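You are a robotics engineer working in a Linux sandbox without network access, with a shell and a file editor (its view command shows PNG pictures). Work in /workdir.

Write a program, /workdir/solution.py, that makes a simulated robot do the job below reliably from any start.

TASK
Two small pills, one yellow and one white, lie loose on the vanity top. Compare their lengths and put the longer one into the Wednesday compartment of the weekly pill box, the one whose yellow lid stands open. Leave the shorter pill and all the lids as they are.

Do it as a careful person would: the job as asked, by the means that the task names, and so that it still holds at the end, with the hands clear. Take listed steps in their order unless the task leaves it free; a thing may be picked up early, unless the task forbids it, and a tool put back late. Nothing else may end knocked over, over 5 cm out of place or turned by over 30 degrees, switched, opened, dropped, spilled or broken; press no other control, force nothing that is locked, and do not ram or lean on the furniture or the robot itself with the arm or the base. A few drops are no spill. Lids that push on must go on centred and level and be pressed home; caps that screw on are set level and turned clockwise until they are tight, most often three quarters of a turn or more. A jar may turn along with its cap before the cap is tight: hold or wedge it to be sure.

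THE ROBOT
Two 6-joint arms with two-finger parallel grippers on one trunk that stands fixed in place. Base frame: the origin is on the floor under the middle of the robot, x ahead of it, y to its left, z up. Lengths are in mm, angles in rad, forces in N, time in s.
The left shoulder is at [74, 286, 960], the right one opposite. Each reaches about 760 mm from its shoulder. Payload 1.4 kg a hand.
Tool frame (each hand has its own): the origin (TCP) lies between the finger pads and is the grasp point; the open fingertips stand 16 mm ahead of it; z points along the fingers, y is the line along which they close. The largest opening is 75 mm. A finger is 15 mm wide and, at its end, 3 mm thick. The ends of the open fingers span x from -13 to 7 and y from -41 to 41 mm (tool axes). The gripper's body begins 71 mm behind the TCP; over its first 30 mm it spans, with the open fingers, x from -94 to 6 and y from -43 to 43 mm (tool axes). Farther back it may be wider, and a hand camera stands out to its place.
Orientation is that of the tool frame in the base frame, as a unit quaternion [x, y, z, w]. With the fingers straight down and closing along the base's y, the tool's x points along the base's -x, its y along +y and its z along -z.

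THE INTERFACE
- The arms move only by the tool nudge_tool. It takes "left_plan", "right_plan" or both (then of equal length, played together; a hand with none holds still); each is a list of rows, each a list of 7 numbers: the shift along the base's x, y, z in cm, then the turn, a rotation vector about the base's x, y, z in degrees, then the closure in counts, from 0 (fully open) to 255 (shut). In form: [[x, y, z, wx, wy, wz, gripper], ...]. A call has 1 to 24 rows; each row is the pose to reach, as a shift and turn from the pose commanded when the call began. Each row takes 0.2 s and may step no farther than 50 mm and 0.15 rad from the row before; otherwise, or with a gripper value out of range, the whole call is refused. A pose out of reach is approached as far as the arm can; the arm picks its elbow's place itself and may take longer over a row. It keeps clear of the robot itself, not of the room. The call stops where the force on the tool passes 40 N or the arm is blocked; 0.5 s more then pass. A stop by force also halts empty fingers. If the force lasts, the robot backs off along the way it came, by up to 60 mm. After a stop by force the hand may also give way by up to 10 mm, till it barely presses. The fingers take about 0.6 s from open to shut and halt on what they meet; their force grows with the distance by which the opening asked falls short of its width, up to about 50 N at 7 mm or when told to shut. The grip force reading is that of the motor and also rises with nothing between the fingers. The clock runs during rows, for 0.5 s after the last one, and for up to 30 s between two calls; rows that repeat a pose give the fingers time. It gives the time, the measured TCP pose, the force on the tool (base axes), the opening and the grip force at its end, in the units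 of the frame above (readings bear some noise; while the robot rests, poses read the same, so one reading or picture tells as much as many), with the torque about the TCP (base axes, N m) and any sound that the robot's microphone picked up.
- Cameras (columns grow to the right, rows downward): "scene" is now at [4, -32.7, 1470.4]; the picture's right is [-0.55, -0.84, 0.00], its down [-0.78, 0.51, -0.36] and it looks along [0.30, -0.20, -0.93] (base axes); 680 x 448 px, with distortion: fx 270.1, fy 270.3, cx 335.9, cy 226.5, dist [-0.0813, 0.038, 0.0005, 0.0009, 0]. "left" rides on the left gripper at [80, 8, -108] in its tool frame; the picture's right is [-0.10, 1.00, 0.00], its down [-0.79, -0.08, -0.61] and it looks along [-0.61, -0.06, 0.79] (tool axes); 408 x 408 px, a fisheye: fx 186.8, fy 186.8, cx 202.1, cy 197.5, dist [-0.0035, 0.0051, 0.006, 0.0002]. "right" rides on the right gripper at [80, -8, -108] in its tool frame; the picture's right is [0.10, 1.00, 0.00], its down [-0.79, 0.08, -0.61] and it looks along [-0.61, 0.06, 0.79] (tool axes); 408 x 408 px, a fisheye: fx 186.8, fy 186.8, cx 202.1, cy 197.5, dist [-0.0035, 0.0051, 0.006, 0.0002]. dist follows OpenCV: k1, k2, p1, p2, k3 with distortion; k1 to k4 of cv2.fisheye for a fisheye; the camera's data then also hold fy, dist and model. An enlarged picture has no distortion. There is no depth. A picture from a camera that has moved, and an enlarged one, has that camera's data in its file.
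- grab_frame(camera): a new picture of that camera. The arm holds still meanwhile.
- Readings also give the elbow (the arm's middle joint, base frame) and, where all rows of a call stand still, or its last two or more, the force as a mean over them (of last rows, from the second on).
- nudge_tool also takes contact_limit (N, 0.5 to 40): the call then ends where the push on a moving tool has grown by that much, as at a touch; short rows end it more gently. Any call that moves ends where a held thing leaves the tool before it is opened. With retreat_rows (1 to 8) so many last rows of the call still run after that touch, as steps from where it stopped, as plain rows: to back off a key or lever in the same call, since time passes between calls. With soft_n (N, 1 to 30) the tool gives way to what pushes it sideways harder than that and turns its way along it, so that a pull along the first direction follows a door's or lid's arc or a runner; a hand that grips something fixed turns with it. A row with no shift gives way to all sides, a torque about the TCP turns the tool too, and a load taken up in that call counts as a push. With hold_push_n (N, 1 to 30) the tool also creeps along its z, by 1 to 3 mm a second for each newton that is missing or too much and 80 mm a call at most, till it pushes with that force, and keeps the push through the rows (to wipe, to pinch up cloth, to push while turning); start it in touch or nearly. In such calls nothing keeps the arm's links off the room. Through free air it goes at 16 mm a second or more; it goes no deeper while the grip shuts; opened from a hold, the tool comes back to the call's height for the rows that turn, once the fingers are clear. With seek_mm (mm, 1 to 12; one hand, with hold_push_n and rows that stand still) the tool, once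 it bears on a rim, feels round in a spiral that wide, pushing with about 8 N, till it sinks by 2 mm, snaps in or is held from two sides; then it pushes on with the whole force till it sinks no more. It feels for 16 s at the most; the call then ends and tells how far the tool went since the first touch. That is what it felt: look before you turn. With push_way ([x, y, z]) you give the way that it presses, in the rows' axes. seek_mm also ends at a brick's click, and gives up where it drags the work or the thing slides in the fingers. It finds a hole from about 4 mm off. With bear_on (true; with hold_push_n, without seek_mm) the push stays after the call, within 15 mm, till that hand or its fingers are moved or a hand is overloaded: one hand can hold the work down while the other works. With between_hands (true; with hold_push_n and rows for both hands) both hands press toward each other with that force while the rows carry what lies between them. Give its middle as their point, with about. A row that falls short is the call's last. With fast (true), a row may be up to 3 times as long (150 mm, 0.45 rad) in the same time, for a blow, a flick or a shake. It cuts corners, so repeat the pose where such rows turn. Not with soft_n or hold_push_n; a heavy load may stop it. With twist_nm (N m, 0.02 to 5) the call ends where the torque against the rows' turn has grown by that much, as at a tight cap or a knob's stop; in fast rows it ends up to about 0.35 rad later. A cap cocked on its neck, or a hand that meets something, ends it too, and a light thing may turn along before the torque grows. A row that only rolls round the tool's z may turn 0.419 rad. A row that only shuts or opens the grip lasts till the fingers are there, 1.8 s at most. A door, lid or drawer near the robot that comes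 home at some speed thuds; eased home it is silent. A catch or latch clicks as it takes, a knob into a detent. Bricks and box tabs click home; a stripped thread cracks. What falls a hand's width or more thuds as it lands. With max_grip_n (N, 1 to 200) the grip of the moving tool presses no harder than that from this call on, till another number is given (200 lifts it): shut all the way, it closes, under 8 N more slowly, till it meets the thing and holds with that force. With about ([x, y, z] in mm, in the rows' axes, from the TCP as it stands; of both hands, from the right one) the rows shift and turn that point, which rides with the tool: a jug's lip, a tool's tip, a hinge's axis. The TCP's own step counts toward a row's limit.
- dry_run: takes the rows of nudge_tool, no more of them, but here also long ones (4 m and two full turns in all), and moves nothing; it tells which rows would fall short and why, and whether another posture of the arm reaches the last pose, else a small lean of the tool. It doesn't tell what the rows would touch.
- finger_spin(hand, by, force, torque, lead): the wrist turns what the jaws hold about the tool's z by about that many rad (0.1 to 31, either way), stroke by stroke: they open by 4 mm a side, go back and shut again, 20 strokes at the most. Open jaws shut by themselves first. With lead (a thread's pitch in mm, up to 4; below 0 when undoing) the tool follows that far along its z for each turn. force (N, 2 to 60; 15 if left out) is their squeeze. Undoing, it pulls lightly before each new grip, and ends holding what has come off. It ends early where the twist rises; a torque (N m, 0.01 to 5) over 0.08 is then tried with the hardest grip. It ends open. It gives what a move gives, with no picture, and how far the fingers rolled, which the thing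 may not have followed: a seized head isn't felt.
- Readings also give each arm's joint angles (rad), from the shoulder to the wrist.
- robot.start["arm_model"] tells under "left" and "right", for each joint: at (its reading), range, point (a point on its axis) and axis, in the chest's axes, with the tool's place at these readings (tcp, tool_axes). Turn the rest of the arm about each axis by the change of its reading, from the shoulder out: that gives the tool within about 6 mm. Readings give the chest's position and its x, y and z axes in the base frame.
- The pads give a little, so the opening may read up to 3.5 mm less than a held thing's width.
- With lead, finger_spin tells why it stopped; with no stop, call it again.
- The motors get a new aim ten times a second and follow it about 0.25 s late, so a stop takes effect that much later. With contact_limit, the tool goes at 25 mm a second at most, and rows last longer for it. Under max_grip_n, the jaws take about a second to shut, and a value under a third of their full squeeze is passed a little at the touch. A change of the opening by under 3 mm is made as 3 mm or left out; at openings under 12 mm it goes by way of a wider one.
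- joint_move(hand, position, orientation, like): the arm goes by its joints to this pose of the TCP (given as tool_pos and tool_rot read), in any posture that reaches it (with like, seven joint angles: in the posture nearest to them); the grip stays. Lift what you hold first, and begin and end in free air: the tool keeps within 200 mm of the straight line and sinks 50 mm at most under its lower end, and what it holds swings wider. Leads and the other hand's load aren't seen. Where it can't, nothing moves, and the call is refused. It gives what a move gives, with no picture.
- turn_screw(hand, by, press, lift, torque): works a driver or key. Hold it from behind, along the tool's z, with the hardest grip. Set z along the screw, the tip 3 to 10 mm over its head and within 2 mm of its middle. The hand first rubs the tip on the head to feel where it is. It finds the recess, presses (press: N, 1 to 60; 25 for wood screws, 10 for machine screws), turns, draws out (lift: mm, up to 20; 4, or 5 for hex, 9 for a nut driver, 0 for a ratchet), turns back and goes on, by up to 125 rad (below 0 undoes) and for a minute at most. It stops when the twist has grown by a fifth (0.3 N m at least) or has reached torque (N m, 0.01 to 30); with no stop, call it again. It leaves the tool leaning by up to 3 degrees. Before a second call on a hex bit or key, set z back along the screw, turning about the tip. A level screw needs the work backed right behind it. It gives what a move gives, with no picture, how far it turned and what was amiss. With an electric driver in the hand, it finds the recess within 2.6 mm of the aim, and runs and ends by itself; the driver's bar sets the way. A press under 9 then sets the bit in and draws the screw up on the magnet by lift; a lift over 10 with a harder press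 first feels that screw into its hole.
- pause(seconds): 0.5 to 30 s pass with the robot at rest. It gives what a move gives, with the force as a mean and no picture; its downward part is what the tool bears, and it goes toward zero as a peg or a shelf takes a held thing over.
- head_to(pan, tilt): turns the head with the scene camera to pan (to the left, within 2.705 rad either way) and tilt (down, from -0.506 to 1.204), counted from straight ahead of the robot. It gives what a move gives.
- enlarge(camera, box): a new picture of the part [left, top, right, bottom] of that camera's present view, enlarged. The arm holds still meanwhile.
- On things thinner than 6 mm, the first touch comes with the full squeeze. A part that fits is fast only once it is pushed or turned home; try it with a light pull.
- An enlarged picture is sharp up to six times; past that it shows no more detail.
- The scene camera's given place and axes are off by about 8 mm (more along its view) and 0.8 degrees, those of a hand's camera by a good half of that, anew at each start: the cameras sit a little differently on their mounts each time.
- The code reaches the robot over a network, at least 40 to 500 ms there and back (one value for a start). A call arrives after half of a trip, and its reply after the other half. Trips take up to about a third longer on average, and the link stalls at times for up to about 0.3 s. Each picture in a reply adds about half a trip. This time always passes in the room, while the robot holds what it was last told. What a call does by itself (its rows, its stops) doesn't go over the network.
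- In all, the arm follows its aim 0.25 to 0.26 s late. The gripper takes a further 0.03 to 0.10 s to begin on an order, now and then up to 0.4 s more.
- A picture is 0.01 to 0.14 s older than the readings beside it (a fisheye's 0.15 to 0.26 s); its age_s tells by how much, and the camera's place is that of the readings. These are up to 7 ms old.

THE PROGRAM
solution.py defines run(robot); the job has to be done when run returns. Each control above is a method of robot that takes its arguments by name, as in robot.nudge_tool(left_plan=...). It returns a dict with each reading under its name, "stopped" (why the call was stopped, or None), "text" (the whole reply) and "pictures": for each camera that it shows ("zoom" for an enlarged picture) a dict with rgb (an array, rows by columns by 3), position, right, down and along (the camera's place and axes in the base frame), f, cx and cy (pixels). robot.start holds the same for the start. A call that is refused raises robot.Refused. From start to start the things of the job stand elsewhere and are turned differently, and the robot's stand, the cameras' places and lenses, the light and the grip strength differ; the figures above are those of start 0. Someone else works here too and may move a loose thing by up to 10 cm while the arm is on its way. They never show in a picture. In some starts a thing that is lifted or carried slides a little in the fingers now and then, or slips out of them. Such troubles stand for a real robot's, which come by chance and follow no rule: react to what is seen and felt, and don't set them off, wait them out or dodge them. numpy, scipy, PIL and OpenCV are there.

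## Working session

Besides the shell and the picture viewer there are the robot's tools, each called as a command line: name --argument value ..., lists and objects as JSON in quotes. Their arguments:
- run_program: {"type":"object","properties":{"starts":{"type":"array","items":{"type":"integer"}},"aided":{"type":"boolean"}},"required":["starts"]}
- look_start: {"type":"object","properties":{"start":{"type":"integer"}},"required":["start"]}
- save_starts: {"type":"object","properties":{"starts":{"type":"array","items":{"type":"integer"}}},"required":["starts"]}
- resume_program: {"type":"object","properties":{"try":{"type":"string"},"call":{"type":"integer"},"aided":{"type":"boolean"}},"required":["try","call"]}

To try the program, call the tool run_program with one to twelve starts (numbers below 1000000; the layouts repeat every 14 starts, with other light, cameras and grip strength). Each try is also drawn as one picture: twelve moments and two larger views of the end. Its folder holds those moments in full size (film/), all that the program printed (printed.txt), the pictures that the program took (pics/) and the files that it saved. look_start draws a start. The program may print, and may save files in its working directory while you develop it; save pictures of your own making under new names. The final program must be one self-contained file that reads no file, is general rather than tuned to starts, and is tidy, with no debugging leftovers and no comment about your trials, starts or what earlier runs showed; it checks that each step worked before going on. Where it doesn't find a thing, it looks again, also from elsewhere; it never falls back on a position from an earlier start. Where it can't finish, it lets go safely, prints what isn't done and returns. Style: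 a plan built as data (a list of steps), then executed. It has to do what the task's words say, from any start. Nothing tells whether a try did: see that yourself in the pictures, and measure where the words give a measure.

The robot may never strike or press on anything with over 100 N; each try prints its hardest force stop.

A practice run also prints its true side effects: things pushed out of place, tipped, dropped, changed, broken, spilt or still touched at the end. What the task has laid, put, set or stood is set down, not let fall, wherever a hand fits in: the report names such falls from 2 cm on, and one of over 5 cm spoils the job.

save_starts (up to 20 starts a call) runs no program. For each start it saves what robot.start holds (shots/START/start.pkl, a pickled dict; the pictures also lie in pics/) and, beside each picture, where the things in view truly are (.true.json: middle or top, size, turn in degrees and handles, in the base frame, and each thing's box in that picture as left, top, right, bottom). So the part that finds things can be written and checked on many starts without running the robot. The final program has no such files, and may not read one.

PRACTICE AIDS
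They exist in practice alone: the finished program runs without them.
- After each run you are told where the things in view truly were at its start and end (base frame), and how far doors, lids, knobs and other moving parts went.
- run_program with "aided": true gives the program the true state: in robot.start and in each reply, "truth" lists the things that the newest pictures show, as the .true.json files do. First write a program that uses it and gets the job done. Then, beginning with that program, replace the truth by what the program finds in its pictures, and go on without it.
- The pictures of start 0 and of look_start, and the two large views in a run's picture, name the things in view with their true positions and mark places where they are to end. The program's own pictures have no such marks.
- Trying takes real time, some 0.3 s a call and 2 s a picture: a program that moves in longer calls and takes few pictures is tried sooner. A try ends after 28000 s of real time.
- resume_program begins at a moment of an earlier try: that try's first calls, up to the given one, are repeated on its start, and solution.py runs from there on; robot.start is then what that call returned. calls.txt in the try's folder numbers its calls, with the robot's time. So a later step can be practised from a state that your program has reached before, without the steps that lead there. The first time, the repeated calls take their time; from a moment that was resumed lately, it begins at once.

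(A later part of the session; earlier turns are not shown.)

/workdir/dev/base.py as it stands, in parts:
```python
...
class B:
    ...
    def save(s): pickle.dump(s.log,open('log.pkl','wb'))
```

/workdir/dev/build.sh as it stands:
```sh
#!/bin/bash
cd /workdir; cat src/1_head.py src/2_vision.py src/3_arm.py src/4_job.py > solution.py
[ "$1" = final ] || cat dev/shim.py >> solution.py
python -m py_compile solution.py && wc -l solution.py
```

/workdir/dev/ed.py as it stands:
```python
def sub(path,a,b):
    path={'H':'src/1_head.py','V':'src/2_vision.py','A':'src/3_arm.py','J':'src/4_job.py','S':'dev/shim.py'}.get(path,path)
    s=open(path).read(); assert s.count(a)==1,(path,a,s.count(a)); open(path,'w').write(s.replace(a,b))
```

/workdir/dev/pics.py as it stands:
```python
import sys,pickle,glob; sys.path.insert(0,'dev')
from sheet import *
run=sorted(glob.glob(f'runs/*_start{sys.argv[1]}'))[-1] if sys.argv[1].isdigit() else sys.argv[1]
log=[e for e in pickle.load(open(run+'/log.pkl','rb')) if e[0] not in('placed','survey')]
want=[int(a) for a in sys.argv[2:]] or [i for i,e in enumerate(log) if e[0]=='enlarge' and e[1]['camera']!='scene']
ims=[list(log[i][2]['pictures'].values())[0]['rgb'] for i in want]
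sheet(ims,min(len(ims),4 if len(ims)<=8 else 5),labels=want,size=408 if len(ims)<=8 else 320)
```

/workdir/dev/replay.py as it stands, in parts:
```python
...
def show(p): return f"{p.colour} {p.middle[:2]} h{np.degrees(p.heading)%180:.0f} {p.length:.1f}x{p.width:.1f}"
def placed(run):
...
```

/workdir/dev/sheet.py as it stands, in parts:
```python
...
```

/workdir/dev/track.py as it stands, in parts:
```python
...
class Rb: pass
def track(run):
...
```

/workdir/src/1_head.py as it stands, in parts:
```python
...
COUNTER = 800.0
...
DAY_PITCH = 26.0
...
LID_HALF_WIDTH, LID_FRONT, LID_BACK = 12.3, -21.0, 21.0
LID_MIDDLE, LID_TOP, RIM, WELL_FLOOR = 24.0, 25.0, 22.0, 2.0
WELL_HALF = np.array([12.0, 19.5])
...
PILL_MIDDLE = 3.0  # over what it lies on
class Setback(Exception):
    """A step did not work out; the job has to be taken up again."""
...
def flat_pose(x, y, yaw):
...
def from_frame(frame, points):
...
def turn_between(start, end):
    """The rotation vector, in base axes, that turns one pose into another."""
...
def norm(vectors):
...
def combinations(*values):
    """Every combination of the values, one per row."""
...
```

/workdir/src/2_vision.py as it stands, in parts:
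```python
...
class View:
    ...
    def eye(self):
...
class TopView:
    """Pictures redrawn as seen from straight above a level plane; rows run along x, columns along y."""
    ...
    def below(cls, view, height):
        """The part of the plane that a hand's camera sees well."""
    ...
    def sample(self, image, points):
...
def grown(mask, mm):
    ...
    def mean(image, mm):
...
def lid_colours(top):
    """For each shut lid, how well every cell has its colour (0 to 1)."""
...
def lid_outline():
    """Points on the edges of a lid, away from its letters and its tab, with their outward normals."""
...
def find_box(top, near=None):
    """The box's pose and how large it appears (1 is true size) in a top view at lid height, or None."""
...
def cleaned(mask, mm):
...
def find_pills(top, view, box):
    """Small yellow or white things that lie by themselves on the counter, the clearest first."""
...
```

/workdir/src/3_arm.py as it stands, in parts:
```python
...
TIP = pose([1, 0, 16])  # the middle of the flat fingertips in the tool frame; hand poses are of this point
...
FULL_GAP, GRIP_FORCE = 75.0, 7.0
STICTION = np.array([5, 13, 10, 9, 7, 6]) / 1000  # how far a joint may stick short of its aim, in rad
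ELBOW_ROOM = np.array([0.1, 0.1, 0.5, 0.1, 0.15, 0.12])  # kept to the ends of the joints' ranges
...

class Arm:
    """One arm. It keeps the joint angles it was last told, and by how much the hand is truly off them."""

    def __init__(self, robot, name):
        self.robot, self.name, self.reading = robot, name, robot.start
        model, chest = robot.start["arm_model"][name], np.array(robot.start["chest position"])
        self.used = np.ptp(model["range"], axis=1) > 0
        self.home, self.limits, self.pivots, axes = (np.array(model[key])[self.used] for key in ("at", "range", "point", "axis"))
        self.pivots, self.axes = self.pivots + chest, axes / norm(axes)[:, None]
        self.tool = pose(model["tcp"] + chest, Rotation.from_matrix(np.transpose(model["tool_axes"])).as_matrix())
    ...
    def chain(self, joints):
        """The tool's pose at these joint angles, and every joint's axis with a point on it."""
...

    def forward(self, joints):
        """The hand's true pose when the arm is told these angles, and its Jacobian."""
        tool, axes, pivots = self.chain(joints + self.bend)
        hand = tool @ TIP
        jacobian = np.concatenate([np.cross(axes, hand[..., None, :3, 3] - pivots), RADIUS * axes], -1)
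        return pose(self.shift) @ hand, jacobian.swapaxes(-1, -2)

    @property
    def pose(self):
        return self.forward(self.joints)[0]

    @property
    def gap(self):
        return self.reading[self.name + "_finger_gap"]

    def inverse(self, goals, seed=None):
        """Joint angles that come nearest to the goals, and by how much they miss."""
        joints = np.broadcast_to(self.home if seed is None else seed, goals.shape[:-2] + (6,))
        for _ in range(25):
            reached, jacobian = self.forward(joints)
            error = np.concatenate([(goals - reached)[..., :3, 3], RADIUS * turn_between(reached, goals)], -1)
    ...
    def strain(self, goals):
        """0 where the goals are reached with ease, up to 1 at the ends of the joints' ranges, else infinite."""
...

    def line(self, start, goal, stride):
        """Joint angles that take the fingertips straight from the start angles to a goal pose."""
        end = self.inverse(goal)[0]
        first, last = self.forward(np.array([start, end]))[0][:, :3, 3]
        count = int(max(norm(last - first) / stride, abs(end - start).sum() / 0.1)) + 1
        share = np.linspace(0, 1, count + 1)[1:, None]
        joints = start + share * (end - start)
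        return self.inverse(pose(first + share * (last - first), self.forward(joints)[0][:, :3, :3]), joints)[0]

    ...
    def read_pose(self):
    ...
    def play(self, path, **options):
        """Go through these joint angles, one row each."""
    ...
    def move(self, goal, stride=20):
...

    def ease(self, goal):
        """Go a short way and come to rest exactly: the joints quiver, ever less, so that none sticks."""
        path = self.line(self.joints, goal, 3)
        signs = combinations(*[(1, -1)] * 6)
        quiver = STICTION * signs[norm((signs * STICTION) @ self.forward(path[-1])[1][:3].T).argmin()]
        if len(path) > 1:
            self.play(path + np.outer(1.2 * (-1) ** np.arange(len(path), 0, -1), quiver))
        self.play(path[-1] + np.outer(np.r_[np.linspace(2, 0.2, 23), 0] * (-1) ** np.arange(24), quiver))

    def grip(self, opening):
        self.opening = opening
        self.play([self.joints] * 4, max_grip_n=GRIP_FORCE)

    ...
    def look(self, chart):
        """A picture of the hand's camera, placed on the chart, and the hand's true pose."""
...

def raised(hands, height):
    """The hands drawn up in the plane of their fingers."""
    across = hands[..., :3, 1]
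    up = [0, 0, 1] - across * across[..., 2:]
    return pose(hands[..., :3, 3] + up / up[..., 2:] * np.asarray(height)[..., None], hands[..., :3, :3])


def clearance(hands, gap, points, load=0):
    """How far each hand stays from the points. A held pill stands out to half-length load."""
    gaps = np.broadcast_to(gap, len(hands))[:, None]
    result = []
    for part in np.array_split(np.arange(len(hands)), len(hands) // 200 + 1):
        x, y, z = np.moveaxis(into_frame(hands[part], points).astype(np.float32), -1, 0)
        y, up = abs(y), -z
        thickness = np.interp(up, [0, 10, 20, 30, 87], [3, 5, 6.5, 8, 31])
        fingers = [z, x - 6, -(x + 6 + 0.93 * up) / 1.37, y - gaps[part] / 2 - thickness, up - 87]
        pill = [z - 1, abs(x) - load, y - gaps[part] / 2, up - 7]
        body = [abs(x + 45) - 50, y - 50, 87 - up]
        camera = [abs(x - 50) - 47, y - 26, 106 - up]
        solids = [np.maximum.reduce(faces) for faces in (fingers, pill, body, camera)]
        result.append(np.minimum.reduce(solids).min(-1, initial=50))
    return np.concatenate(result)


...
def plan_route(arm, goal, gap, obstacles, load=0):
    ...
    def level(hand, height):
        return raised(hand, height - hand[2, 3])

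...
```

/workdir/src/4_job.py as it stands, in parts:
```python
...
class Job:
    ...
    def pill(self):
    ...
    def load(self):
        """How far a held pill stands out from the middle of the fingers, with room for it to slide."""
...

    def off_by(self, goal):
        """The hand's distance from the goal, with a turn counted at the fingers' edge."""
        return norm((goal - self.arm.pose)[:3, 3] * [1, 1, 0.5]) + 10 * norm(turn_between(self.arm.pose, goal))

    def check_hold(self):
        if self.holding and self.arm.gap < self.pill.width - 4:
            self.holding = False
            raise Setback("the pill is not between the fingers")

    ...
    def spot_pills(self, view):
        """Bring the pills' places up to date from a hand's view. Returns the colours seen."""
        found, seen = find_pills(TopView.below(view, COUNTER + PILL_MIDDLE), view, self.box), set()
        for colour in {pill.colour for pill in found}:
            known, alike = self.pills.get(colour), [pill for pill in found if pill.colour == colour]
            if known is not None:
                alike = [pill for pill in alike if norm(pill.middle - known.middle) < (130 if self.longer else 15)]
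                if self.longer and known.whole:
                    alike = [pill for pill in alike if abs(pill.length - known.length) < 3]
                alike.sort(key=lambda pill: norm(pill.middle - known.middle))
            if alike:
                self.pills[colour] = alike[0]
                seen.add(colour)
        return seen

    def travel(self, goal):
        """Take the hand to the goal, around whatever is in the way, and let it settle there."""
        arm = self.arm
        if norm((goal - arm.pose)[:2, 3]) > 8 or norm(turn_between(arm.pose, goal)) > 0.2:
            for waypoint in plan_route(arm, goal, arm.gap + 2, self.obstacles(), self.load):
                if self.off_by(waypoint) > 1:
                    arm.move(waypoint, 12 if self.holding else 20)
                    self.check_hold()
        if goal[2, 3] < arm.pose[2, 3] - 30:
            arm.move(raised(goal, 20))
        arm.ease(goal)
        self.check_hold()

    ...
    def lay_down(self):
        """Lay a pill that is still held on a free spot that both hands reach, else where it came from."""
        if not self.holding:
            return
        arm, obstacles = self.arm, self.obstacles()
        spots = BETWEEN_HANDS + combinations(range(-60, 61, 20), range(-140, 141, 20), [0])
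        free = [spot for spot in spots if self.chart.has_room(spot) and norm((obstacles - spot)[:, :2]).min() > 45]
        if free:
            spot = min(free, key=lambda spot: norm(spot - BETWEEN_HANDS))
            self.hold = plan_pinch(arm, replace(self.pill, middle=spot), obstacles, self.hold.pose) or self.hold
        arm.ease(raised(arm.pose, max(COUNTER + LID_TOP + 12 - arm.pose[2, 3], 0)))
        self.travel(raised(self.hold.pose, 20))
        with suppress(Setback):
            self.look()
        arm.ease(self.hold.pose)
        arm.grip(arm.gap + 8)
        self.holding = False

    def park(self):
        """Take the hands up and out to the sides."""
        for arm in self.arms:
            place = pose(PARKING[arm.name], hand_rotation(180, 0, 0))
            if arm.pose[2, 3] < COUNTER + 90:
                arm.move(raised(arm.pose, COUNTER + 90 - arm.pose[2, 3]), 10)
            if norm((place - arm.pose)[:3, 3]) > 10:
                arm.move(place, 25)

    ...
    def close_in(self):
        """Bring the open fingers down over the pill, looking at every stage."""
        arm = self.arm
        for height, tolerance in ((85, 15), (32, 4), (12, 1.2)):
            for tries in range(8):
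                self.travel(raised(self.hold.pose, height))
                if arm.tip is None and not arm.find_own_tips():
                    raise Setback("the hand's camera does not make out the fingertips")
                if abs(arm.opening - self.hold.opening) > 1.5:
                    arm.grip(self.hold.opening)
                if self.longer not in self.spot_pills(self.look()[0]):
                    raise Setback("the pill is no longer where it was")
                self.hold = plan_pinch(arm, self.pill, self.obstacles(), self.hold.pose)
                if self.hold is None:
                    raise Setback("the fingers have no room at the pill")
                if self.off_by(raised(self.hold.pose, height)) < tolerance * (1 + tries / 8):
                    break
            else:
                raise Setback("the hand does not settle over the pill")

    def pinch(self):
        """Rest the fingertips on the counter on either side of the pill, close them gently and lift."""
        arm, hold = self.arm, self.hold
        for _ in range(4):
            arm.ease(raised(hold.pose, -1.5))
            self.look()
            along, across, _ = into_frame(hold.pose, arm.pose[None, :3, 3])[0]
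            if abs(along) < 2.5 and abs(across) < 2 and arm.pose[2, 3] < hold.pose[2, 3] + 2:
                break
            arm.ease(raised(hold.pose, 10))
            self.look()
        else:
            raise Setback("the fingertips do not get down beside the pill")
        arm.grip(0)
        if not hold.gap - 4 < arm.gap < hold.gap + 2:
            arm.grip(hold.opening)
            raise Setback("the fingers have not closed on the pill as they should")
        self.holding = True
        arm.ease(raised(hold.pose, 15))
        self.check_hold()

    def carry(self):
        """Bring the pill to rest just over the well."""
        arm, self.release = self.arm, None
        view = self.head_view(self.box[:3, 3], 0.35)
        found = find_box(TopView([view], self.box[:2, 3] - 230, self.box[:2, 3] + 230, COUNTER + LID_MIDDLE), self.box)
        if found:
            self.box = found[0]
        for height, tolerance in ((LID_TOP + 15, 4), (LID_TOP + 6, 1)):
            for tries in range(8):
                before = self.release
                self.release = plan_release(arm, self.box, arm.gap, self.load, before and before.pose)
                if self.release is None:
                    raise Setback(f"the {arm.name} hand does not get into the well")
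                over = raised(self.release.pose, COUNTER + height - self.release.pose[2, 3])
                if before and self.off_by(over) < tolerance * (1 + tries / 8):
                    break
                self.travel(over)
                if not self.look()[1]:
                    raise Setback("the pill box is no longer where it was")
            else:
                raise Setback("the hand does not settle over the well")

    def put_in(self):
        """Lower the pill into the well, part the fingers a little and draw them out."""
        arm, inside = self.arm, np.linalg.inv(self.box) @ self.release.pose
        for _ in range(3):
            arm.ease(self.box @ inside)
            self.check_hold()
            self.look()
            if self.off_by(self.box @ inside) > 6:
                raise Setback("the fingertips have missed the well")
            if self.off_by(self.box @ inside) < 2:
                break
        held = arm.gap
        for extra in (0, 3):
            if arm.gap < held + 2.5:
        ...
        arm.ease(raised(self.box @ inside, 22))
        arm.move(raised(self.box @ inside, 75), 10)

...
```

```bash
cd /workdir && python - <<'E'
import sys; sys.path.insert(0,'dev')
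from track import *
for s in (32,33,35):
    T=track(f'runs/017_start{s}'); rb=Rb(); rb.start=pickle.load(open(f'runs/017_start{s}/log.pkl','rb'))[0][2]
    d=np.array([(Arm(rb,e['h']).chain(e['rq'])[0]@TIP-e['read'])[:3,3] for e in T]); print(s,d.mean(0),abs(d).max(0))
E
python - <<'E'
import sys; sys.path.insert(0,'/workdir/dev')
from ed import sub
import os; os.chdir('/workdir')
sub('V','''    colours = lid_colours(top)
    points, normals = lid_outline()

    def contrast(fit, images, width):
        frame, steps = flat_pose(*fit[:2], fit[2] / 50), []
        for day, image in images.items():
            edge = (points + [day * DAY_PITCH, 0, 0]) * (1 + fit[3] / 50)
            inner, outer = (top.sample(image, from_frame(frame, edge + side * width * normals)) for side in (-1, 1))
            steps.append(inner - outer)
        return np.array(steps)
''','''    colours = lid_colours(top)
    points, normals = lid_outline()
    value = top.rgb.max(-1)
    fingers = (value < 0.45 * np.median(value[top.seen])) & (top.rgb.min(-1) > 0.65 * value)
    in_sight = (~grown(cleaned(fingers | ~top.seen, 1), 3)).astype(np.float32)

    def along_edges(fit, images, outward):
        frame, size = flat_pose(*fit[:2], fit[2] / 50), 1 + fit[3] / 50
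        return np.array([top.sample(image, from_frame(frame, (points + [day * DAY_PITCH, 0, 0]) * size + outward * normals))
                         for day, image in images.items()])

    def contrast(fit, images, width):
        return along_edges(fit, images, -width) - along_edges(fit, images, width)
''')
sub('V','''            simplex = fit + np.r_[np.zeros((1, 4)), width / 2 * np.eye(4)]
            fit = minimize(lambda fit: 0.05 * fit[3] ** 2 - contrast(fit, images, width).sum(), fit, method="Nelder-Mead",
                           options={"initial_simplex": simplex, "xatol": 0.02, "fatol": 0.02}).x
''','''            weights = along_edges(fit, dict.fromkeys(images, in_sight), 0)
            simplex = fit + np.r_[np.zeros((1, 4)), width / 2 * np.eye(4)]
            fit = minimize(lambda fit: 0.05 * fit[3] ** 2 - (weights * contrast(fit, images, width)).sum(), fit,
                           method="Nelder-Mead", options={"initial_simplex": simplex, "xatol": 0.02, "fatol": 0.02}).x
''')
E
cat > dev/t_box.py <<'E'
import sys; sys.path.insert(0,'dev')
from replay import *
for run in sys.argv[1:]:
    P=placed(run); print(run); o=[]
    for n,(v,info) in P.items():
        f=find_box(TopView.below(v,COUNTER+LID_MIDDLE),info['box'])
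        o.append(f'{n}:'+('-' if not f else '%.1f,%.1f,%.1f,%.2f'%(*f[0][:2,3],np.degrees(np.arctan2(f[0][1,0],f[0][0,0])),f[1])))
    print('  '.join(o))
E
python dev/t_box.py runs/017_start32 runs/017_start31 runs/017_start35
```

```text
32 [-0.14 -0.05  0.02] [0.78 0.96 0.88]
33 [ 0.03 -0.15 -0.2 ] [0.62 0.88 1.02]
35 [ 0.24 -0.2  -0.04] [0.62 1.18 0.87]
runs/017_start32
24:456.9,-93.1,77.4,1.01  27:457.0,-93.0,77.6,1.01  31:457.5,-94.4,75.7,0.99  34:-  36:-  39:-  50:456.1,-93.5,77.9,1.00  53:456.4,-93.1,77.7,1.01  56:456.1,-93.3,77.9,1.01  58:456.2,-93.5,77.8,1.01  60:456.3,-93.5,77.7,1.00  63:456.3,-93.0,77.8,1.02  65:456.1,-93.4,77.9,1.01  67:456.5,-93.0,77.6,1.02  70:456.1,-93.3,78.0,1.01  97:454.8,-94.7,77.7,1.00  101:454.1,-95.5,77.3,1.01  104:-  107:-  110:-  113:-  125:454.6,-94.1,77.8,1.00  128:454.6,-94.1,77.8,1.00  131:454.6,-94.1,77.7,1.00  139:454.4,-94.3,77.5,1.00
runs/017_start31
25:547.6,-169.4,-99.5,1.01  29:547.6,-169.6,-99.4,1.01  33:547.8,-169.1,-99.5,1.02  36:547.7,-169.3,-99.8,1.02  39:547.4,-169.3,-99.7,1.01  41:547.5,-169.2,-99.8,1.01  44:547.7,-169.3,-99.8,1.02  47:547.5,-169.2,-99.8,1.02  49:547.3,-169.2,-99.2,1.02  51:547.1,-169.3,-99.5,1.01  54:-  57:547.0,-169.4,-99.6,1.00  60:546.6,-169.7,-99.8,0.99  69:547.4,-169.7,-99.4,1.00  72:547.3,-169.7,-99.4,1.00  75:547.4,-169.7,-99.4,1.00  78:547.3,-169.8,-99.4,1.00  81:547.3,-169.7,-99.4,1.00  84:547.3,-169.8,-99.4,1.01  87:547.3,-169.8,-99.4,1.00  90:547.3,-169.8,-99.4,1.01  99:547.6,-169.8,-98.9,1.01
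runs/017_start35
25:-  30:-  33:-  36:-  47:589.9,-39.3,115.0,1.00  50:589.9,-39.5,115.0,1.01  53:589.8,-39.3,115.0,1.00  56:590.1,-39.4,115.1,1.00  59:590.1,-39.5,115.1,1.01  62:589.8,-39.3,115.0,1.01  72:586.4,-38.3,115.1,1.00
```

```bash
cd /workdir && python - <<'E'
import sys; sys.path.insert(0,'/workdir/dev')
from ed import sub
sub('A','STICTION = np.array([5, 13, 10, 9, 7, 6]) / 1000','STICTION = np.array([5, 15, 14, 10, 7, 6]) / 1000')
sub('A','''    """One arm. It keeps the joint angles it was last told, and by how much the hand is truly off them."""''',
'''    """One arm. It keeps the joint angles it was last told, and by how much the hand is truly off its readings."""''')
sub('A','''        """The hand's true pose when the arm is told these angles, and its Jacobian."""''','''        """The hand's true pose at these joint angles, and its Jacobian."""''')
sub('A','''    @property
    def pose(self):
        return self.forward(self.joints)[0]
''','''    @property
    def pose(self):
        """Where the hand truly is: where it was told to go, and as far off that as the readings show."""
        lag = (self.read_pose() - self.chain(self.joints)[0])[:3, 3]
        return pose(lag) @ self.forward(self.joints)[0]
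''')
sub('A','''    def line(self, start, goal, stride):''','''    def above(self, hand, height):
        """The hand drawn up by that height; where the arm is too short for that, it leans toward the shoulder."""
        place, rotation = raised(hand, height)[:3, 3], hand[:3, :3]
        axis = np.cross(place - self.pivots[0], [0, 0, 1])
        leans = Rotation.from_rotvec(np.outer(np.radians(np.arange(0, 41, 2)), axis / norm(axis))).as_matrix()
        hands = pose(place, leans @ rotation)
        return hands[np.isfinite(self.strain(hands)).argmax()]

    def line(self, start, goal, stride):''')
s=open('src/3_arm.py').read()
a=s.index('    def ease(self, goal):'); b=s.index('    def grip(self')
s=s[:a]+'''    def miss(self, goal):
        """The hand's distance from the goal; height counts half, and a turn counts at the fingers' edge."""
        return norm((goal - self.pose)[:3, 3] * [1, 1, 0.5]) + 10 * norm(turn_between(self.pose, goal))

    def ease(self, goal, within=np.inf):
        """Go a short way and come to rest there: the joints quiver, ever less, so that none sticks far off."""
        aim, signs = goal, combinations(*[(1, -1)] * 6)
        for _ in range(6):
            path = self.line(self.joints, aim, 4)
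            quiver = STICTION * signs[norm((signs * STICTION) @ self.forward(path[-1])[1][:3].T).argmin()]
            sizes = np.r_[np.full(len(path) - 1, 1.5), np.linspace(1.8, 0.2, 12), 0]
            path = path[np.minimum(np.arange(len(sizes)), len(path) - 1)]
            self.play(path + np.outer(sizes * (-1) ** np.arange(len(sizes)), quiver))
            if self.miss(goal) < within:
                return
            aim = pose(np.clip(0.3 * (goal - self.pose)[:3, 3], -1, 1)) @ aim

'''+s[b:]
a=s.index('def raised(hands, height):'); b=s.index('def clearance(')
r=s[a:b]; s=s[:a]+s[b:]
s=s.replace('class Arm:',r+'class Arm:')
open('src/3_arm.py','w').write(s)
sub('A','        return raised(hand, height - hand[2, 3])','        return arm.above(hand, height - hand[2, 3])')

sub('J','''    def off_by(self, goal):
        """The hand's distance from the goal, with a turn counted at the fingers' edge."""
        return norm((goal - self.arm.pose)[:3, 3] * [1, 1, 0.5]) + 10 * norm(turn_between(self.arm.pose, goal))

''','')
sub('J','''        found, seen = find_pills(TopView.below(view, COUNTER + PILL_MIDDLE), view, self.box), set()
        for colour in {pill.colour for pill in found}:
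            known, alike = self.pills.get(colour), [pill for pill in found if pill.colour == colour]
            if known is not None:
                alike = [pill for pill in alike if norm(pill.middle - known.middle) < (130 if self.longer else 15)]
                if self.longer and known.whole:
                    alike = [pill for pill in alike if abs(pill.length - known.length) < 3]
                alike.sort(key=lambda pill: norm(pill.middle - known.middle))
            if alike:
                self.pills[colour] = alike[0]
                seen.add(colour)
        return seen
''','''        found, seen = find_pills(TopView.below(view, COUNTER + PILL_MIDDLE), view, self.box), set()
        for colour in {pill.colour for pill in found}:
            alike = [pill for pill in found if pill.colour == colour]
            known = self.pills.get(colour, alike[0])
            if self.longer and known.whole:
                alike = [replace(pill, length=known.length, width=known.width, whole=True) for pill in alike
                         if abs(pill.length - known.length) < 3 and pill.width > known.width - 2]
            nearest = min(alike, key=lambda pill: norm(pill.middle - known.middle), default=None)
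            if nearest and norm(nearest.middle - known.middle) < 130:
                self.pills[colour] = nearest
                seen.add(colour)
        return seen
''')
sub('J','''    def travel(self, goal):''','''    def travel(self, goal, within=np.inf):''')
sub('J','if self.off_by(waypoint) > 1:','if arm.miss(waypoint) > 1.5:')
sub('J','''            arm.move(raised(goal, 20))
        arm.ease(goal)''','''            arm.move(arm.above(goal, 20))
        arm.ease(goal, within)''')
sub('J','''        if not self.holding:
            return
        arm, obstacles = self.arm, self.obstacles()
''','''        if self.holding:
            self.arm.grip(0)
            self.holding = self.feels_pill()
        if not self.holding:
            return
        arm, obstacles = self.arm, self.obstacles()
''')
sub('J','''    def check_hold(self):
        if self.holding and self.arm.gap < self.pill.width - 4:
''','''    def feels_pill(self):
        return self.arm.gap > self.pill.width - 4.5

    def check_hold(self):
        if self.holding and not self.feels_pill():
''')
sub('J','arm.ease(raised(arm.pose, max(COUNTER + LID_TOP + 12 - arm.pose[2, 3], 0)))','arm.ease(arm.above(arm.pose, max(COUNTER + LID_TOP + 12 - arm.pose[2, 3], 0)))')
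sub('J','''        arm.ease(self.hold.pose)
        arm.grip(arm.gap + 8)''','''        arm.ease(self.hold.pose, 2)
        arm.grip(arm.gap + 8)''')
sub('J','arm.move(raised(arm.pose, COUNTER + 90 - arm.pose[2, 3]), 10)','arm.move(arm.above(arm.pose, COUNTER + 90 - arm.pose[2, 3]), 10)')
sub('J','if norm((place - arm.pose)[:3, 3]) > 10:','if arm.miss(place) > 20:')
sub('J','''(32, 4), (12, 1.2)):
            for tries in range(8):
                self.travel(raised(self.hold.pose, height))''','''(32, 4), (14, 1.6)):
            for tries in range(8):
                self.travel(arm.above(self.hold.pose, height), 0.7 * tolerance)''')
sub('J','if self.off_by(raised(self.hold.pose, height)) <','if arm.miss(arm.above(self.hold.pose, height)) <')
sub('J','''        for _ in range(4):
            arm.ease(raised(hold.pose, -1.5))''','''        for _ in range(5):
            arm.ease(raised(hold.pose, -2.5))''')
sub('J','''            arm.ease(raised(hold.pose, 10))
            self.look()
''','''            arm.ease(raised(hold.pose, 12), 1.2)
''')
sub('J','(LID_TOP + 6, 1)):','(LID_TOP + 7, 1.6)):')
sub('J','if before and self.off_by(over) <','if before and arm.miss(over) <')
sub('J','over = raised(self.release.pose,','over = arm.above(self.release.pose,')
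sub('J','self.travel(over)','self.travel(over, 0.7 * tolerance)')
sub('J','''            arm.ease(self.box @ inside)
            self.check_hold()
            self.look()
            if self.off_by(self.box @ inside) > 6:
                raise Setback("the fingertips have missed the well")
            if self.off_by(self.box @ inside) < 2:
                break
''','''            arm.ease(self.box @ inside)
            self.check_hold()
            self.look()
            if arm.miss(self.box @ inside) > 6:
                raise Setback("the fingertips have missed the well")
            if arm.miss(self.box @ inside) < 2:
                break
''')
sub('J','arm.move(raised(self.box @ inside, 75), 10)','arm.move(arm.above(self.box @ inside, 75), 10)')
sub('H','WELL_FLOOR = 24.0, 25.0, 22.0, 2.0','WELL_FLOOR = 24.0, 25.0, 22.0, 3.0')
E
dev/build.sh
cat > dev/log.sh <<'E'
#!/bin/bash
# brief trace of a run
for s in "$@"; do d=$(ls -d /workdir/runs/*_start$s | tail -1); echo "--- $d"; grep -v "^==\|^       \[" $d/dev.txt | sed 's/look true//; s/  */ /g' | cut -c1-150; done
E
chmod +x dev/log.sh
```

```text
1166 solution.py
```

run_program --starts '[33,35,38,39]'

```text
start 33: the program ran to its end; ended at 162 s after 68 calls; force stops 0; side effects: none; picture: runs/020_start33/film.png
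truly, at the start (base frame, mm): Wednesday well top [490.0, -5.0, 802.0], turned 1.0 degrees; Monday lid middle [438.0, -7.0, 824.0], turned to -0.0 degrees (shut 0.0, open 125.0); Wednesday lid middle [489.0, 28.0, 842.0], turned to 120.0 degrees (shut 0.0, open 125.0); Tuesday lid middle [464.0, -6.0, 824.0], turned to -0.0 degrees (shut 0.0, open 125.0); Thursday lid middle [516.0, -5.0, 824.0], turned to -0.0 degrees (shut 0.0, open 125.0); pill box middle [516.0, -4.0, 811.0], turned 1.0 degrees; Friday lid middle [542.0, -4.0, 824.0], turned to -0.0 degrees (shut 0.0, open 125.0); Saturday lid middle [568.0, -4.0, 824.0], turned to -0.0 degrees (shut 0.0, open 125.0); Sunday lid middle [594.0, -3.0, 824.0], turned to -0.0 degrees (shut 0.0, open 125.0)
truly, at the end (base frame, mm): fish oil capsule middle [488.0, -7.0, 807.0], turned -91.0 degrees; Wednesday well top [489.0, -5.0, 802.0], turned 1.0 degrees; vitamin tablet middle [463.0, -127.0, 802.0], turned -88.0 degrees
truly, parts that move: Monday lid turns from 0 (shut) to 125 (open) degrees: -0 at the start, -0 to -0 on the way, -0 at the end; Wednesday lid turns from 0 (shut) to 125 (open) degrees: 120 at the start, 120 to 120 on the way, 120 at the end; Tuesday lid turns from 0 (shut) to 125 (open) degrees: -0 at the start, -0 to -0 on the way, -0 at the end; Thursday lid turns from 0 (shut) to 125 (open) degrees: -0 at the start, -0 to -0 on the way, -0 at the end; Friday lid turns from 0 (shut) to 125 (open) degrees: -0 at the start, -0 to -0 on the way, -0 at the end; Saturday lid turns from 0 (shut) to 125 (open) degrees: -0 at the start, -0 to -0 on the way, -0 at the end; Sunday lid turns from 0 (shut) to 125 (open) degrees: -0 at the start, -0 to -0 on the way, -0 at the end; dental drawer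 slides from 0 (shut) to 380 (open) mm: 0 at the start, 0 to 0 on the way, 0 at the end
the yellow pill is 15 mm long, the white pill is 8 mm long
done: the yellow pill is in the Wednesday well

start 35: the program ran to its end; ended at 187 s after 78 calls; force stops 0; side effects: none; picture: runs/020_start35/film.png
truly, at the start (base frame, mm): Wednesday well top [600.0, -31.0, 802.0], turned 115.0 degrees; Wednesday lid middle [570.0, -45.0, 842.0], turned to 120.0 degrees (shut 0.0, open 125.0); Sunday lid middle [557.0, 64.0, 824.0], turned to -0.0 degrees (shut 0.0, open 125.0); Saturday lid middle [568.0, 40.0, 824.0], turned to -0.0 degrees (shut 0.0, open 125.0); Friday lid middle [579.0, 17.0, 824.0], turned to -0.0 degrees (shut 0.0, open 125.0); Thursday lid middle [590.0, -7.0, 824.0], turned to -0.0 degrees (shut 0.0, open 125.0); pill box middle [589.0, -7.0, 811.0], turned 115.0 degrees; Tuesday lid middle [612.0, -54.0, 824.0], turned to -0.0 degrees (shut 0.0, open 125.0); Monday lid middle [623.0, -78.0, 824.0], turned to -0.0 degrees (shut 0.0, open 125.0)
truly, at the end (base frame, mm): fish oil capsule middle [600.0, -25.0, 807.0], turned -79.0 degrees; Wednesday well top [597.0, -29.0, 802.0], turned 114.0 degrees
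truly, parts that move: Wednesday lid turns from 0 (shut) to 125 (open) degrees: 120 at the start, 120 to 123.8 on the way, 123.8 at the end; Sunday lid turns from 0 (shut) to 125 (open) degrees: -0 at the start, -0 to -0 on the way, -0 at the end; Saturday lid turns from 0 (shut) to 125 (open) degrees: -0 at the start, -0 to -0 on the way, -0 at the end; Friday lid turns from 0 (shut) to 125 (open) degrees: -0 at the start, -0 to -0 on the way, -0 at the end; Thursday lid turns from 0 (shut) to 125 (open) degrees: -0 at the start, -0 to -0 on the way, -0 at the end; Tuesday lid turns from 0 (shut) to 125 (open) degrees: -0 at the start, -0 to -0 on the way, -0 at the end; Monday lid turns from 0 (shut) to 125 (open) degrees: -0 at the start, -0 to -0 on the way, -0 at the end; grooming drawer slides from 0 (shut) to 380 (open) mm: 0 at the start, 0 to 0 on the way, 0 at the end
the white pill is 8 mm long, the yellow pill is 15 mm long
done: the yellow pill is in the Wednesday well

start 38: the program ran to its end; ended at 349 s after 191 calls; force stops 0; side effects: none; picture: runs/020_start38/film.png
truly, at the start (base frame, mm): Wednesday well top [412.0, -50.0, 802.0], turned 179.0 degrees; Sunday lid middle [308.0, -46.0, 824.0], turned to -0.0 degrees (shut 0.0, open 125.0); Saturday lid middle [334.0, -47.0, 824.0], turned to -0.0 degrees (shut 0.0, open 125.0); Friday lid middle [360.0, -48.0, 824.0], turned to -0.0 degrees (shut 0.0, open 125.0); Thursday lid middle [386.0, -48.0, 824.0], turned to -0.0 degrees (shut 0.0, open 125.0); Wednesday lid middle [411.0, -82.0, 842.0], turned to 120.0 degrees (shut 0.0, open 125.0); pill box middle [386.0, -49.0, 811.0], turned 179.0 degrees; Tuesday lid middle [438.0, -50.0, 824.0], turned to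 -0.0 degrees (shut 0.0, open 125.0); Monday lid middle [464.0, -50.0, 824.0], turned to -0.0 degrees (shut 0.0, open 125.0); nail brush middle [604.0, -283.0, 817.0], turned -86.0 degrees; toothbrush middle [661.0, -202.0, 808.0], turned 1.0 degrees; sponge middle [623.0, -34.0, 816.0]; toothbrush middle [663.0, -162.0, 808.0], turned -12.0 degrees; dental drawer middle [496.0, -365.0, 650.0], slid to 0.0 (shut 0.0, open 380.0)
truly, at the end (base frame, mm): fish oil capsule middle [303.0, -100.0, 803.0], turned -134.0 degrees; Wednesday well top [412.0, -50.0, 802.0], turned 179.0 degrees; vitamin tablet middle [398.0, -97.0, 802.0], turned -94.0 degrees; Wednesday lid middle [411.0, -82.0, 842.0], turned to 120.0 degrees (shut 0.0, open 125.0); Sunday lid middle [308.0, -46.0, 824.0], turned to -0.0 degrees (shut 0.0, open 125.0); Saturday lid middle [334.0, -47.0, 824.0], turned to -0.0 degrees (shut 0.0, open 125.0); Friday lid middle [360.0, -48.0, 824.0], turned to -0.0 degrees (shut 0.0, open 125.0); Thursday lid middle [386.0, -48.0, 824.0], turned to -0.0 degrees (shut 0.0, open 125.0); nail brush middle [604.0, -283.0, 817.0], turned -86.0 degrees; pill box middle [386.0, -49.0, 811.0], turned 179.0 degrees; dental drawer middle [496.0, -365.0, 650.0], slid to 0.0 (shut 0.0, open 380.0)
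truly, parts that move: Sunday lid turns from 0 (shut) to 125 (open) degrees: -0 at the start, -0 to -0 on the way, -0 at the end; Saturday lid turns from 0 (shut) to 125 (open) degrees: -0 at the start, -0 to -0 on the way, -0 at the end; Friday lid turns from 0 (shut) to 125 (open) degrees: -0 at the start, -0 to -0 on the way, -0 at the end; Thursday lid turns from 0 (shut) to 125 (open) degrees: -0 at the start, -0 to -0 on the way, -0 at the end; Wednesday lid turns from 0 (shut) to 125 (open) degrees: 120 at the start, 120 to 120 on the way, 120 at the end; Tuesday lid turns from 0 (shut) to 125 (open) degrees: -0 at the start, -0 to -0 on the way, -0 at the end; Monday lid turns from 0 (shut) to 125 (open) degrees: -0 at the start, -0 to -0 on the way, -0 at the end; dental drawer slides from 0 (shut) to 380 (open) mm: 0 at the start, 0 to 0 on the way, 0 at the end
the white pill is 8 mm long, the yellow pill is 15 mm long
could not reach for the pill: the pill is no longer where it was
could not reach for the pill: the hand's camera does not make out the fingertips
could not reach for the pill: the hand's camera does not make out the fingertips
could not reach for the pill: the hand's camera does not make out the fingertips
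could not reach for the pill: the hand's camera does not make out the fingertips
could not reach for the pill: the hand's camera does not make out the fingertips
could not reach for the pill: the hand's camera does not make out the fingertips
could not reach for the pill: the hand's camera does not make out the fingertips
not done: the longer pill has not been seen in the Wednesday well

start 39: the program ran to its end; ended at 389 s after 194 calls; force stops 0; side effects: none; picture: runs/020_start39/film.png
truly, at the start (base frame, mm): Wednesday well top [498.0, -131.0, 802.0], turned 105.0 degrees; Wednesday lid middle [466.0, -139.0, 842.0], turned to 120.0 degrees (shut 0.0, open 125.0); Monday lid middle [512.0, -181.0, 824.0], turned to -0.0 degrees (shut 0.0, open 125.0); Tuesday lid middle [505.0, -156.0, 824.0], turned to -0.0 degrees (shut 0.0, open 125.0); nail brush middle [610.0, -345.0, 817.0], turned -88.0 degrees; Thursday lid middle [492.0, -106.0, 824.0], turned to -0.0 degrees (shut 0.0, open 125.0); pill box middle [491.0, -106.0, 811.0], turned 105.0 degrees; Friday lid middle [485.0, -80.0, 824.0], turned to -0.0 degrees (shut 0.0, open 125.0); Saturday lid middle [479.0, -55.0, 824.0], turned to -0.0 degrees (shut 0.0, open 125.0); Sunday lid middle [472.0, -30.0, 824.0], turned to -0.0 degrees (shut 0.0, open 125.0); toothbrush middle [668.0, -265.0, 808.0], turned -1.0 degrees; dental drawer middle [499.0, -423.0, 650.0], slid to 0.0 (shut 0.0, open 380.0); toothbrush middle [673.0, -225.0, 808.0], turned -14.0 degrees; comb middle [640.0, -534.0, 802.0], turned -3.0 degrees; hairbrush middle [667.0, -465.0, 820.0], turned -8.0 degrees
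truly, at the end (base frame, mm): fish oil capsule middle [303.0, -163.0, 803.0], turned -66.0 degrees; Wednesday well top [498.0, -131.0, 802.0], turned 105.0 degrees; vitamin tablet middle [409.0, -153.0, 802.0], turned -96.0 degrees; Wednesday lid middle [466.0, -139.0, 842.0], turned to 120.0 degrees (shut 0.0, open 125.0); Monday lid middle [512.0, -181.0, 824.0], turned to -0.0 degrees (shut 0.0, open 125.0); Tuesday lid middle [505.0, -156.0, 824.0], turned to -0.0 degrees (shut 0.0, open 125.0); nail brush middle [610.0, -345.0, 817.0], turned -88.0 degrees; dental drawer middle [499.0, -423.0, 650.0], slid to 0.0 (shut 0.0, open 380.0); Thursday lid middle [492.0, -106.0, 824.0], turned to -0.0 degrees (shut 0.0, open 125.0); pill box middle [491.0, -106.0, 811.0], turned 105.0 degrees
truly, parts that move: Wednesday lid turns from 0 (shut) to 125 (open) degrees: 120 at the start, 120 to 120 on the way, 120 at the end; Monday lid turns from 0 (shut) to 125 (open) degrees: -0 at the start, -0 to -0 on the way, -0 at the end; Tuesday lid turns from 0 (shut) to 125 (open) degrees: -0 at the start, -0 to -0 on the way, -0 at the end; Thursday lid turns from 0 (shut) to 125 (open) degrees: -0 at the start, -0 to -0 on the way, -0 at the end; Friday lid turns from 0 (shut) to 125 (open) degrees: -0 at the start, -0 to -0 on the way, -0 at the end; Saturday lid turns from 0 (shut) to 125 (open) degrees: -0 at the start, -0 to -0 on the way, -0 at the end; Sunday lid turns from 0 (shut) to 125 (open) degrees: -0 at the start, -0 to -0 on the way, -0 at the end; dental drawer slides from 0 (shut) to 380 (open) mm: 0 at the start, 0 to 0 on the way, 0 at the end
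the yellow pill is 15 mm long, the white pill is 9 mm long
could not reach for the pill: the hand's camera does not make out the fingertips
could not reach for the pill: the hand's camera does not make out the fingertips
could not reach for the pill: the hand's camera does not make out the fingertips
could not reach for the pill: the hand's camera does not make out the fingertips
could not reach for the pill: the hand's camera does not make out the fingertips
could not reach for the pill: the hand's camera does not make out the fingertips
could not reach for the pill: the hand's camera does not make out the fingertips
could not reach for the pill: the hand's camera does not make out the fingertips
not done: the longer pill has not been seen in the Wednesday well
```

```bash
cd /workdir && dev/log.sh 35; dev/log.sh 38 | head -20; dev/log.sh 39 | head -8; python - <<'E'
import pickle
for s in (38,39):
    log=[e for e in pickle.load(open(f'/workdir/runs/020_start{s}/log.pkl','rb')) if e[0] not in('placed','survey')]
    print([(i,e[1]['camera']) for i,e in enumerate(log) if e[0]=='enlarge' and e[1]['camera']!='scene'][:9])
E
```

```text
--- /workdir/runs/020_start35
 box [589.4 -38.6] 115.0 ['w [478.1 -4.8 803. ] h82 8.4x7.4', 'y [486.7 217.9 803. ] h58 15.4x7.8'] head [-0.2 0. 0.3]
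 left hold [486.7 217.9 800. ] [-122.2 0. 0. ] in box [122.9 0. 0. ] gap 7.8 open 15.8 score 15.2
 tips [-6.7 -4. -0.1]
 #25 grip 15.8 -> 17.0 0.0
 #26 [474.1 210.8 882.9] miss [-12. -7.5 -1.3] 4.6 vs [ 12.7 6.8 -82.9] gap 17.0 box -
 #29 [485. 216.6 882.9] miss [-0.3 -0.7 -0.4] 0.4 vs [ 1.2 0.6 -82.9] gap 17.0 box -
 #32 [486.4 219.3 830.6] miss [0.5 0.7 0.3] 0.4 vs [ -1.2 0.8 -30.6] gap 17.0 box -
 #34 [485.7 217.3 813.9] miss [ 0. -0.6 0. ] 0.1 vs [ 0.8 0.5 -13.9] gap 17.0 box -
 left hold [486.4 217.7 800. ] [-120.7 0. 0. ] in box [124.3 0. 0. ] gap 7.8 open 15.8 score 15.2
 #36 [486.9 217.4 800.4] miss [-0.3 -0.1 0.3] 0.4 vs [ 0. -0.6 -0.4] gap 17.0 box -
 #37 grip 0.0 -> 6.7 10.2
 #45 [578.2 -37.9 831.7] miss [-6.7 3.2 -5.6] 1.6 vs [ -2.6 -6.2 -17.9] gap 6.7 box [589.9 -39.3] 115.0
 #49 [584.8 -40. 835.7] miss [-0.2 1. -0.7] 0.3 vs [ -7.8 -0.9 -18. ] gap 6.7 box [589.9 -39.4] 114.9
 #56 [587.7 -42.7 832.6] miss [-0.5 -0.3 0.3] 0.5 vs [ -9.3 -0.7 -13.3] gap 6.3 box [589.9 -39.3] 115.0
 #63 [585. -42.8 832.8] miss [ 0.4 -0.5 0.4] 0.3 vs [ -8.6 0.9 -13.6] gap 6.3 box [589.8 -39.3] 115.0
 left hold [587.1 -40.8 817. ] [115. 30. -16.] in box [ 0. 30. -16.] gap 6.3 open 10.3 score -3.9
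 #65 [586.1 -39.3 811. ] miss [0.5 0.1 0.3] 0.7 vs [ 4.5 -1.5 4. ] gap 6.3 box [588.6 -38.7] 114.7
 #67 [586.1 -39.6 816.4] miss [ 0.5 -0.2 0.5] 0.5 vs [ 1.6 -0.4 -0.4] gap 6.3 box [588. -38.] 114.7
 #68 grip 10.3 -> 10.4 0.1
 #75 [538.9 -28. 897.5] miss [-0.5 0. -0.2] 0.9 vs [ 184.3 -170.7 -97.5] gap 10.4 box [586.8 -36.5] 114.7
--- /workdir/runs/020_start38
 box [399.3 -46.5] 178.9 ['w [385. -94.6 803. ] h68 8.2x7.8', 'y [290.7 -97.7 803. ] h45 14.6x8.1'] head [-1.2 0.1 2.1]
 left hold [290.7 -97.7 800. ] [45.2 0. 0. ] in box [-133.7 0. 0. ] gap 8.1 open 16.1 score 15.0
 tips [-3.1 -4.8 -0.8]
 #25 grip 16.1 -> 15.0 0.1
 #27 [ 264.2 -117.3 888.4] miss [-27. -18.9 2.3] 5.8 vs [-32.5 -5. -88.4] gap 15.0 box [399. -46.7] 178.8
 SETBACK the pill is no longer where it was
 box [399.3 -47.9] 178.8 ['y [290.6 -98.9 803. ] h45 14.8x8.0', 'w [384.9 -95.9 803. ] h88 8.6x8.0'] head [-1. 0.2 1.8]
 right hold [292.2 -97.3 801.7] [-135.3 16. 0. ] in box [45.9 16. -0. ] gap 8.0 open 16.0 score 13.5
 tips None
 SETBACK the hand's camera does not make out the fingertips
 box [399.5 -45.5] 178.9 ['y [290.9 -96.7 803. ] h45 14.7x8.0', 'w [385.1 -93.6 803. ] h77 8.3x7.8'] head [-1.5 0.1 2.7]
 right hold [292.4 -95.1 801.7] [-135. 16. 0.] in box [46.2 16. 0. ] gap 8.0 open 16.0 score 13.5
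 tips None
 SETBACK the hand's camera does not make out the fingertips
 box [399.4 -46.6] 178.8 ['w [384.9 -94.5 803. ] h76 8.2x7.9', 'y [290.7 -97.7 803. ] h45 14.7x8.1'] head [-1.2 0.2 2.1]
 right hold [292.9 -95.5 802.4] [-134.5 24. 0. ] in box [46.6 24. 0. ] gap 8.1 open 16.1 score 13.6
 tips None
 SETBACK the hand's camera does not make out the fingertips
 box [399.2 -47.9] 178.8 ['y [290.5 -99. 803. ] h46 14.8x8.1', 'w [385. -95.9 803. ] h29 8.1x7.9'] head [-0.9 0.1 1.6]
--- /workdir/runs/020_start39
 box [ 520.5 -130.4] 105.0 ['y [ 325. -161.5 803. ] h114 15.0x7.9', 'w [ 430.9 -151.7 803. ] h56 8.6x7.8'] head [ 12. -3.2 -16.2]
 right hold [ 325. -161.5 800. ] [114.1 0. 0. ] in box [9. 0. 0.] gap 7.9 open 15.9 score 15.2
 tips None
 SETBACK the hand's camera does not make out the fingertips
 box [ 519.9 -128.8] 104.9 ['y [ 324.3 -159.9 803. ] h113 14.7x7.7', 'w [ 430.4 -150.2 803. ] h52 8.5x7.8'] head [ 10.7 -3.1 -14.5]
 right hold [ 324.3 -159.9 800. ] [113.2 0. 0. ] in box [8.3 0. 0. ] gap 7.7 open 15.7 score 15.2
 tips None
[(20, 'left'), (22, 'left'), (24, 'left'), (26, 'left'), (27, 'left'), (46, 'right'), (48, 'right'), (50, 'right'), (69, 'right')]
[(19, 'right'), (21, 'right'), (23, 'right'), (43, 'right'), (45, 'right'), (47, 'right'), (67, 'right'), (69, 'right'), (71, 'right')]
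```

```bash
cd /workdir && python dev/pics.py 38 26 27 46 50 && cp pics/a.png pics/b.png && python dev/pics.py 39 19 21 23 && python - <<'E'
from PIL import Image
a,b=Image.open('/workdir/pics/a.png'),Image.open('/workdir/pics/b.png')
W=Image.new('RGB',(b.width,816)); W.paste(b,(0,0)); W.paste(a,(0,408)); W.save('/workdir/pics/a.png')
E
```

```text
(no output)
```

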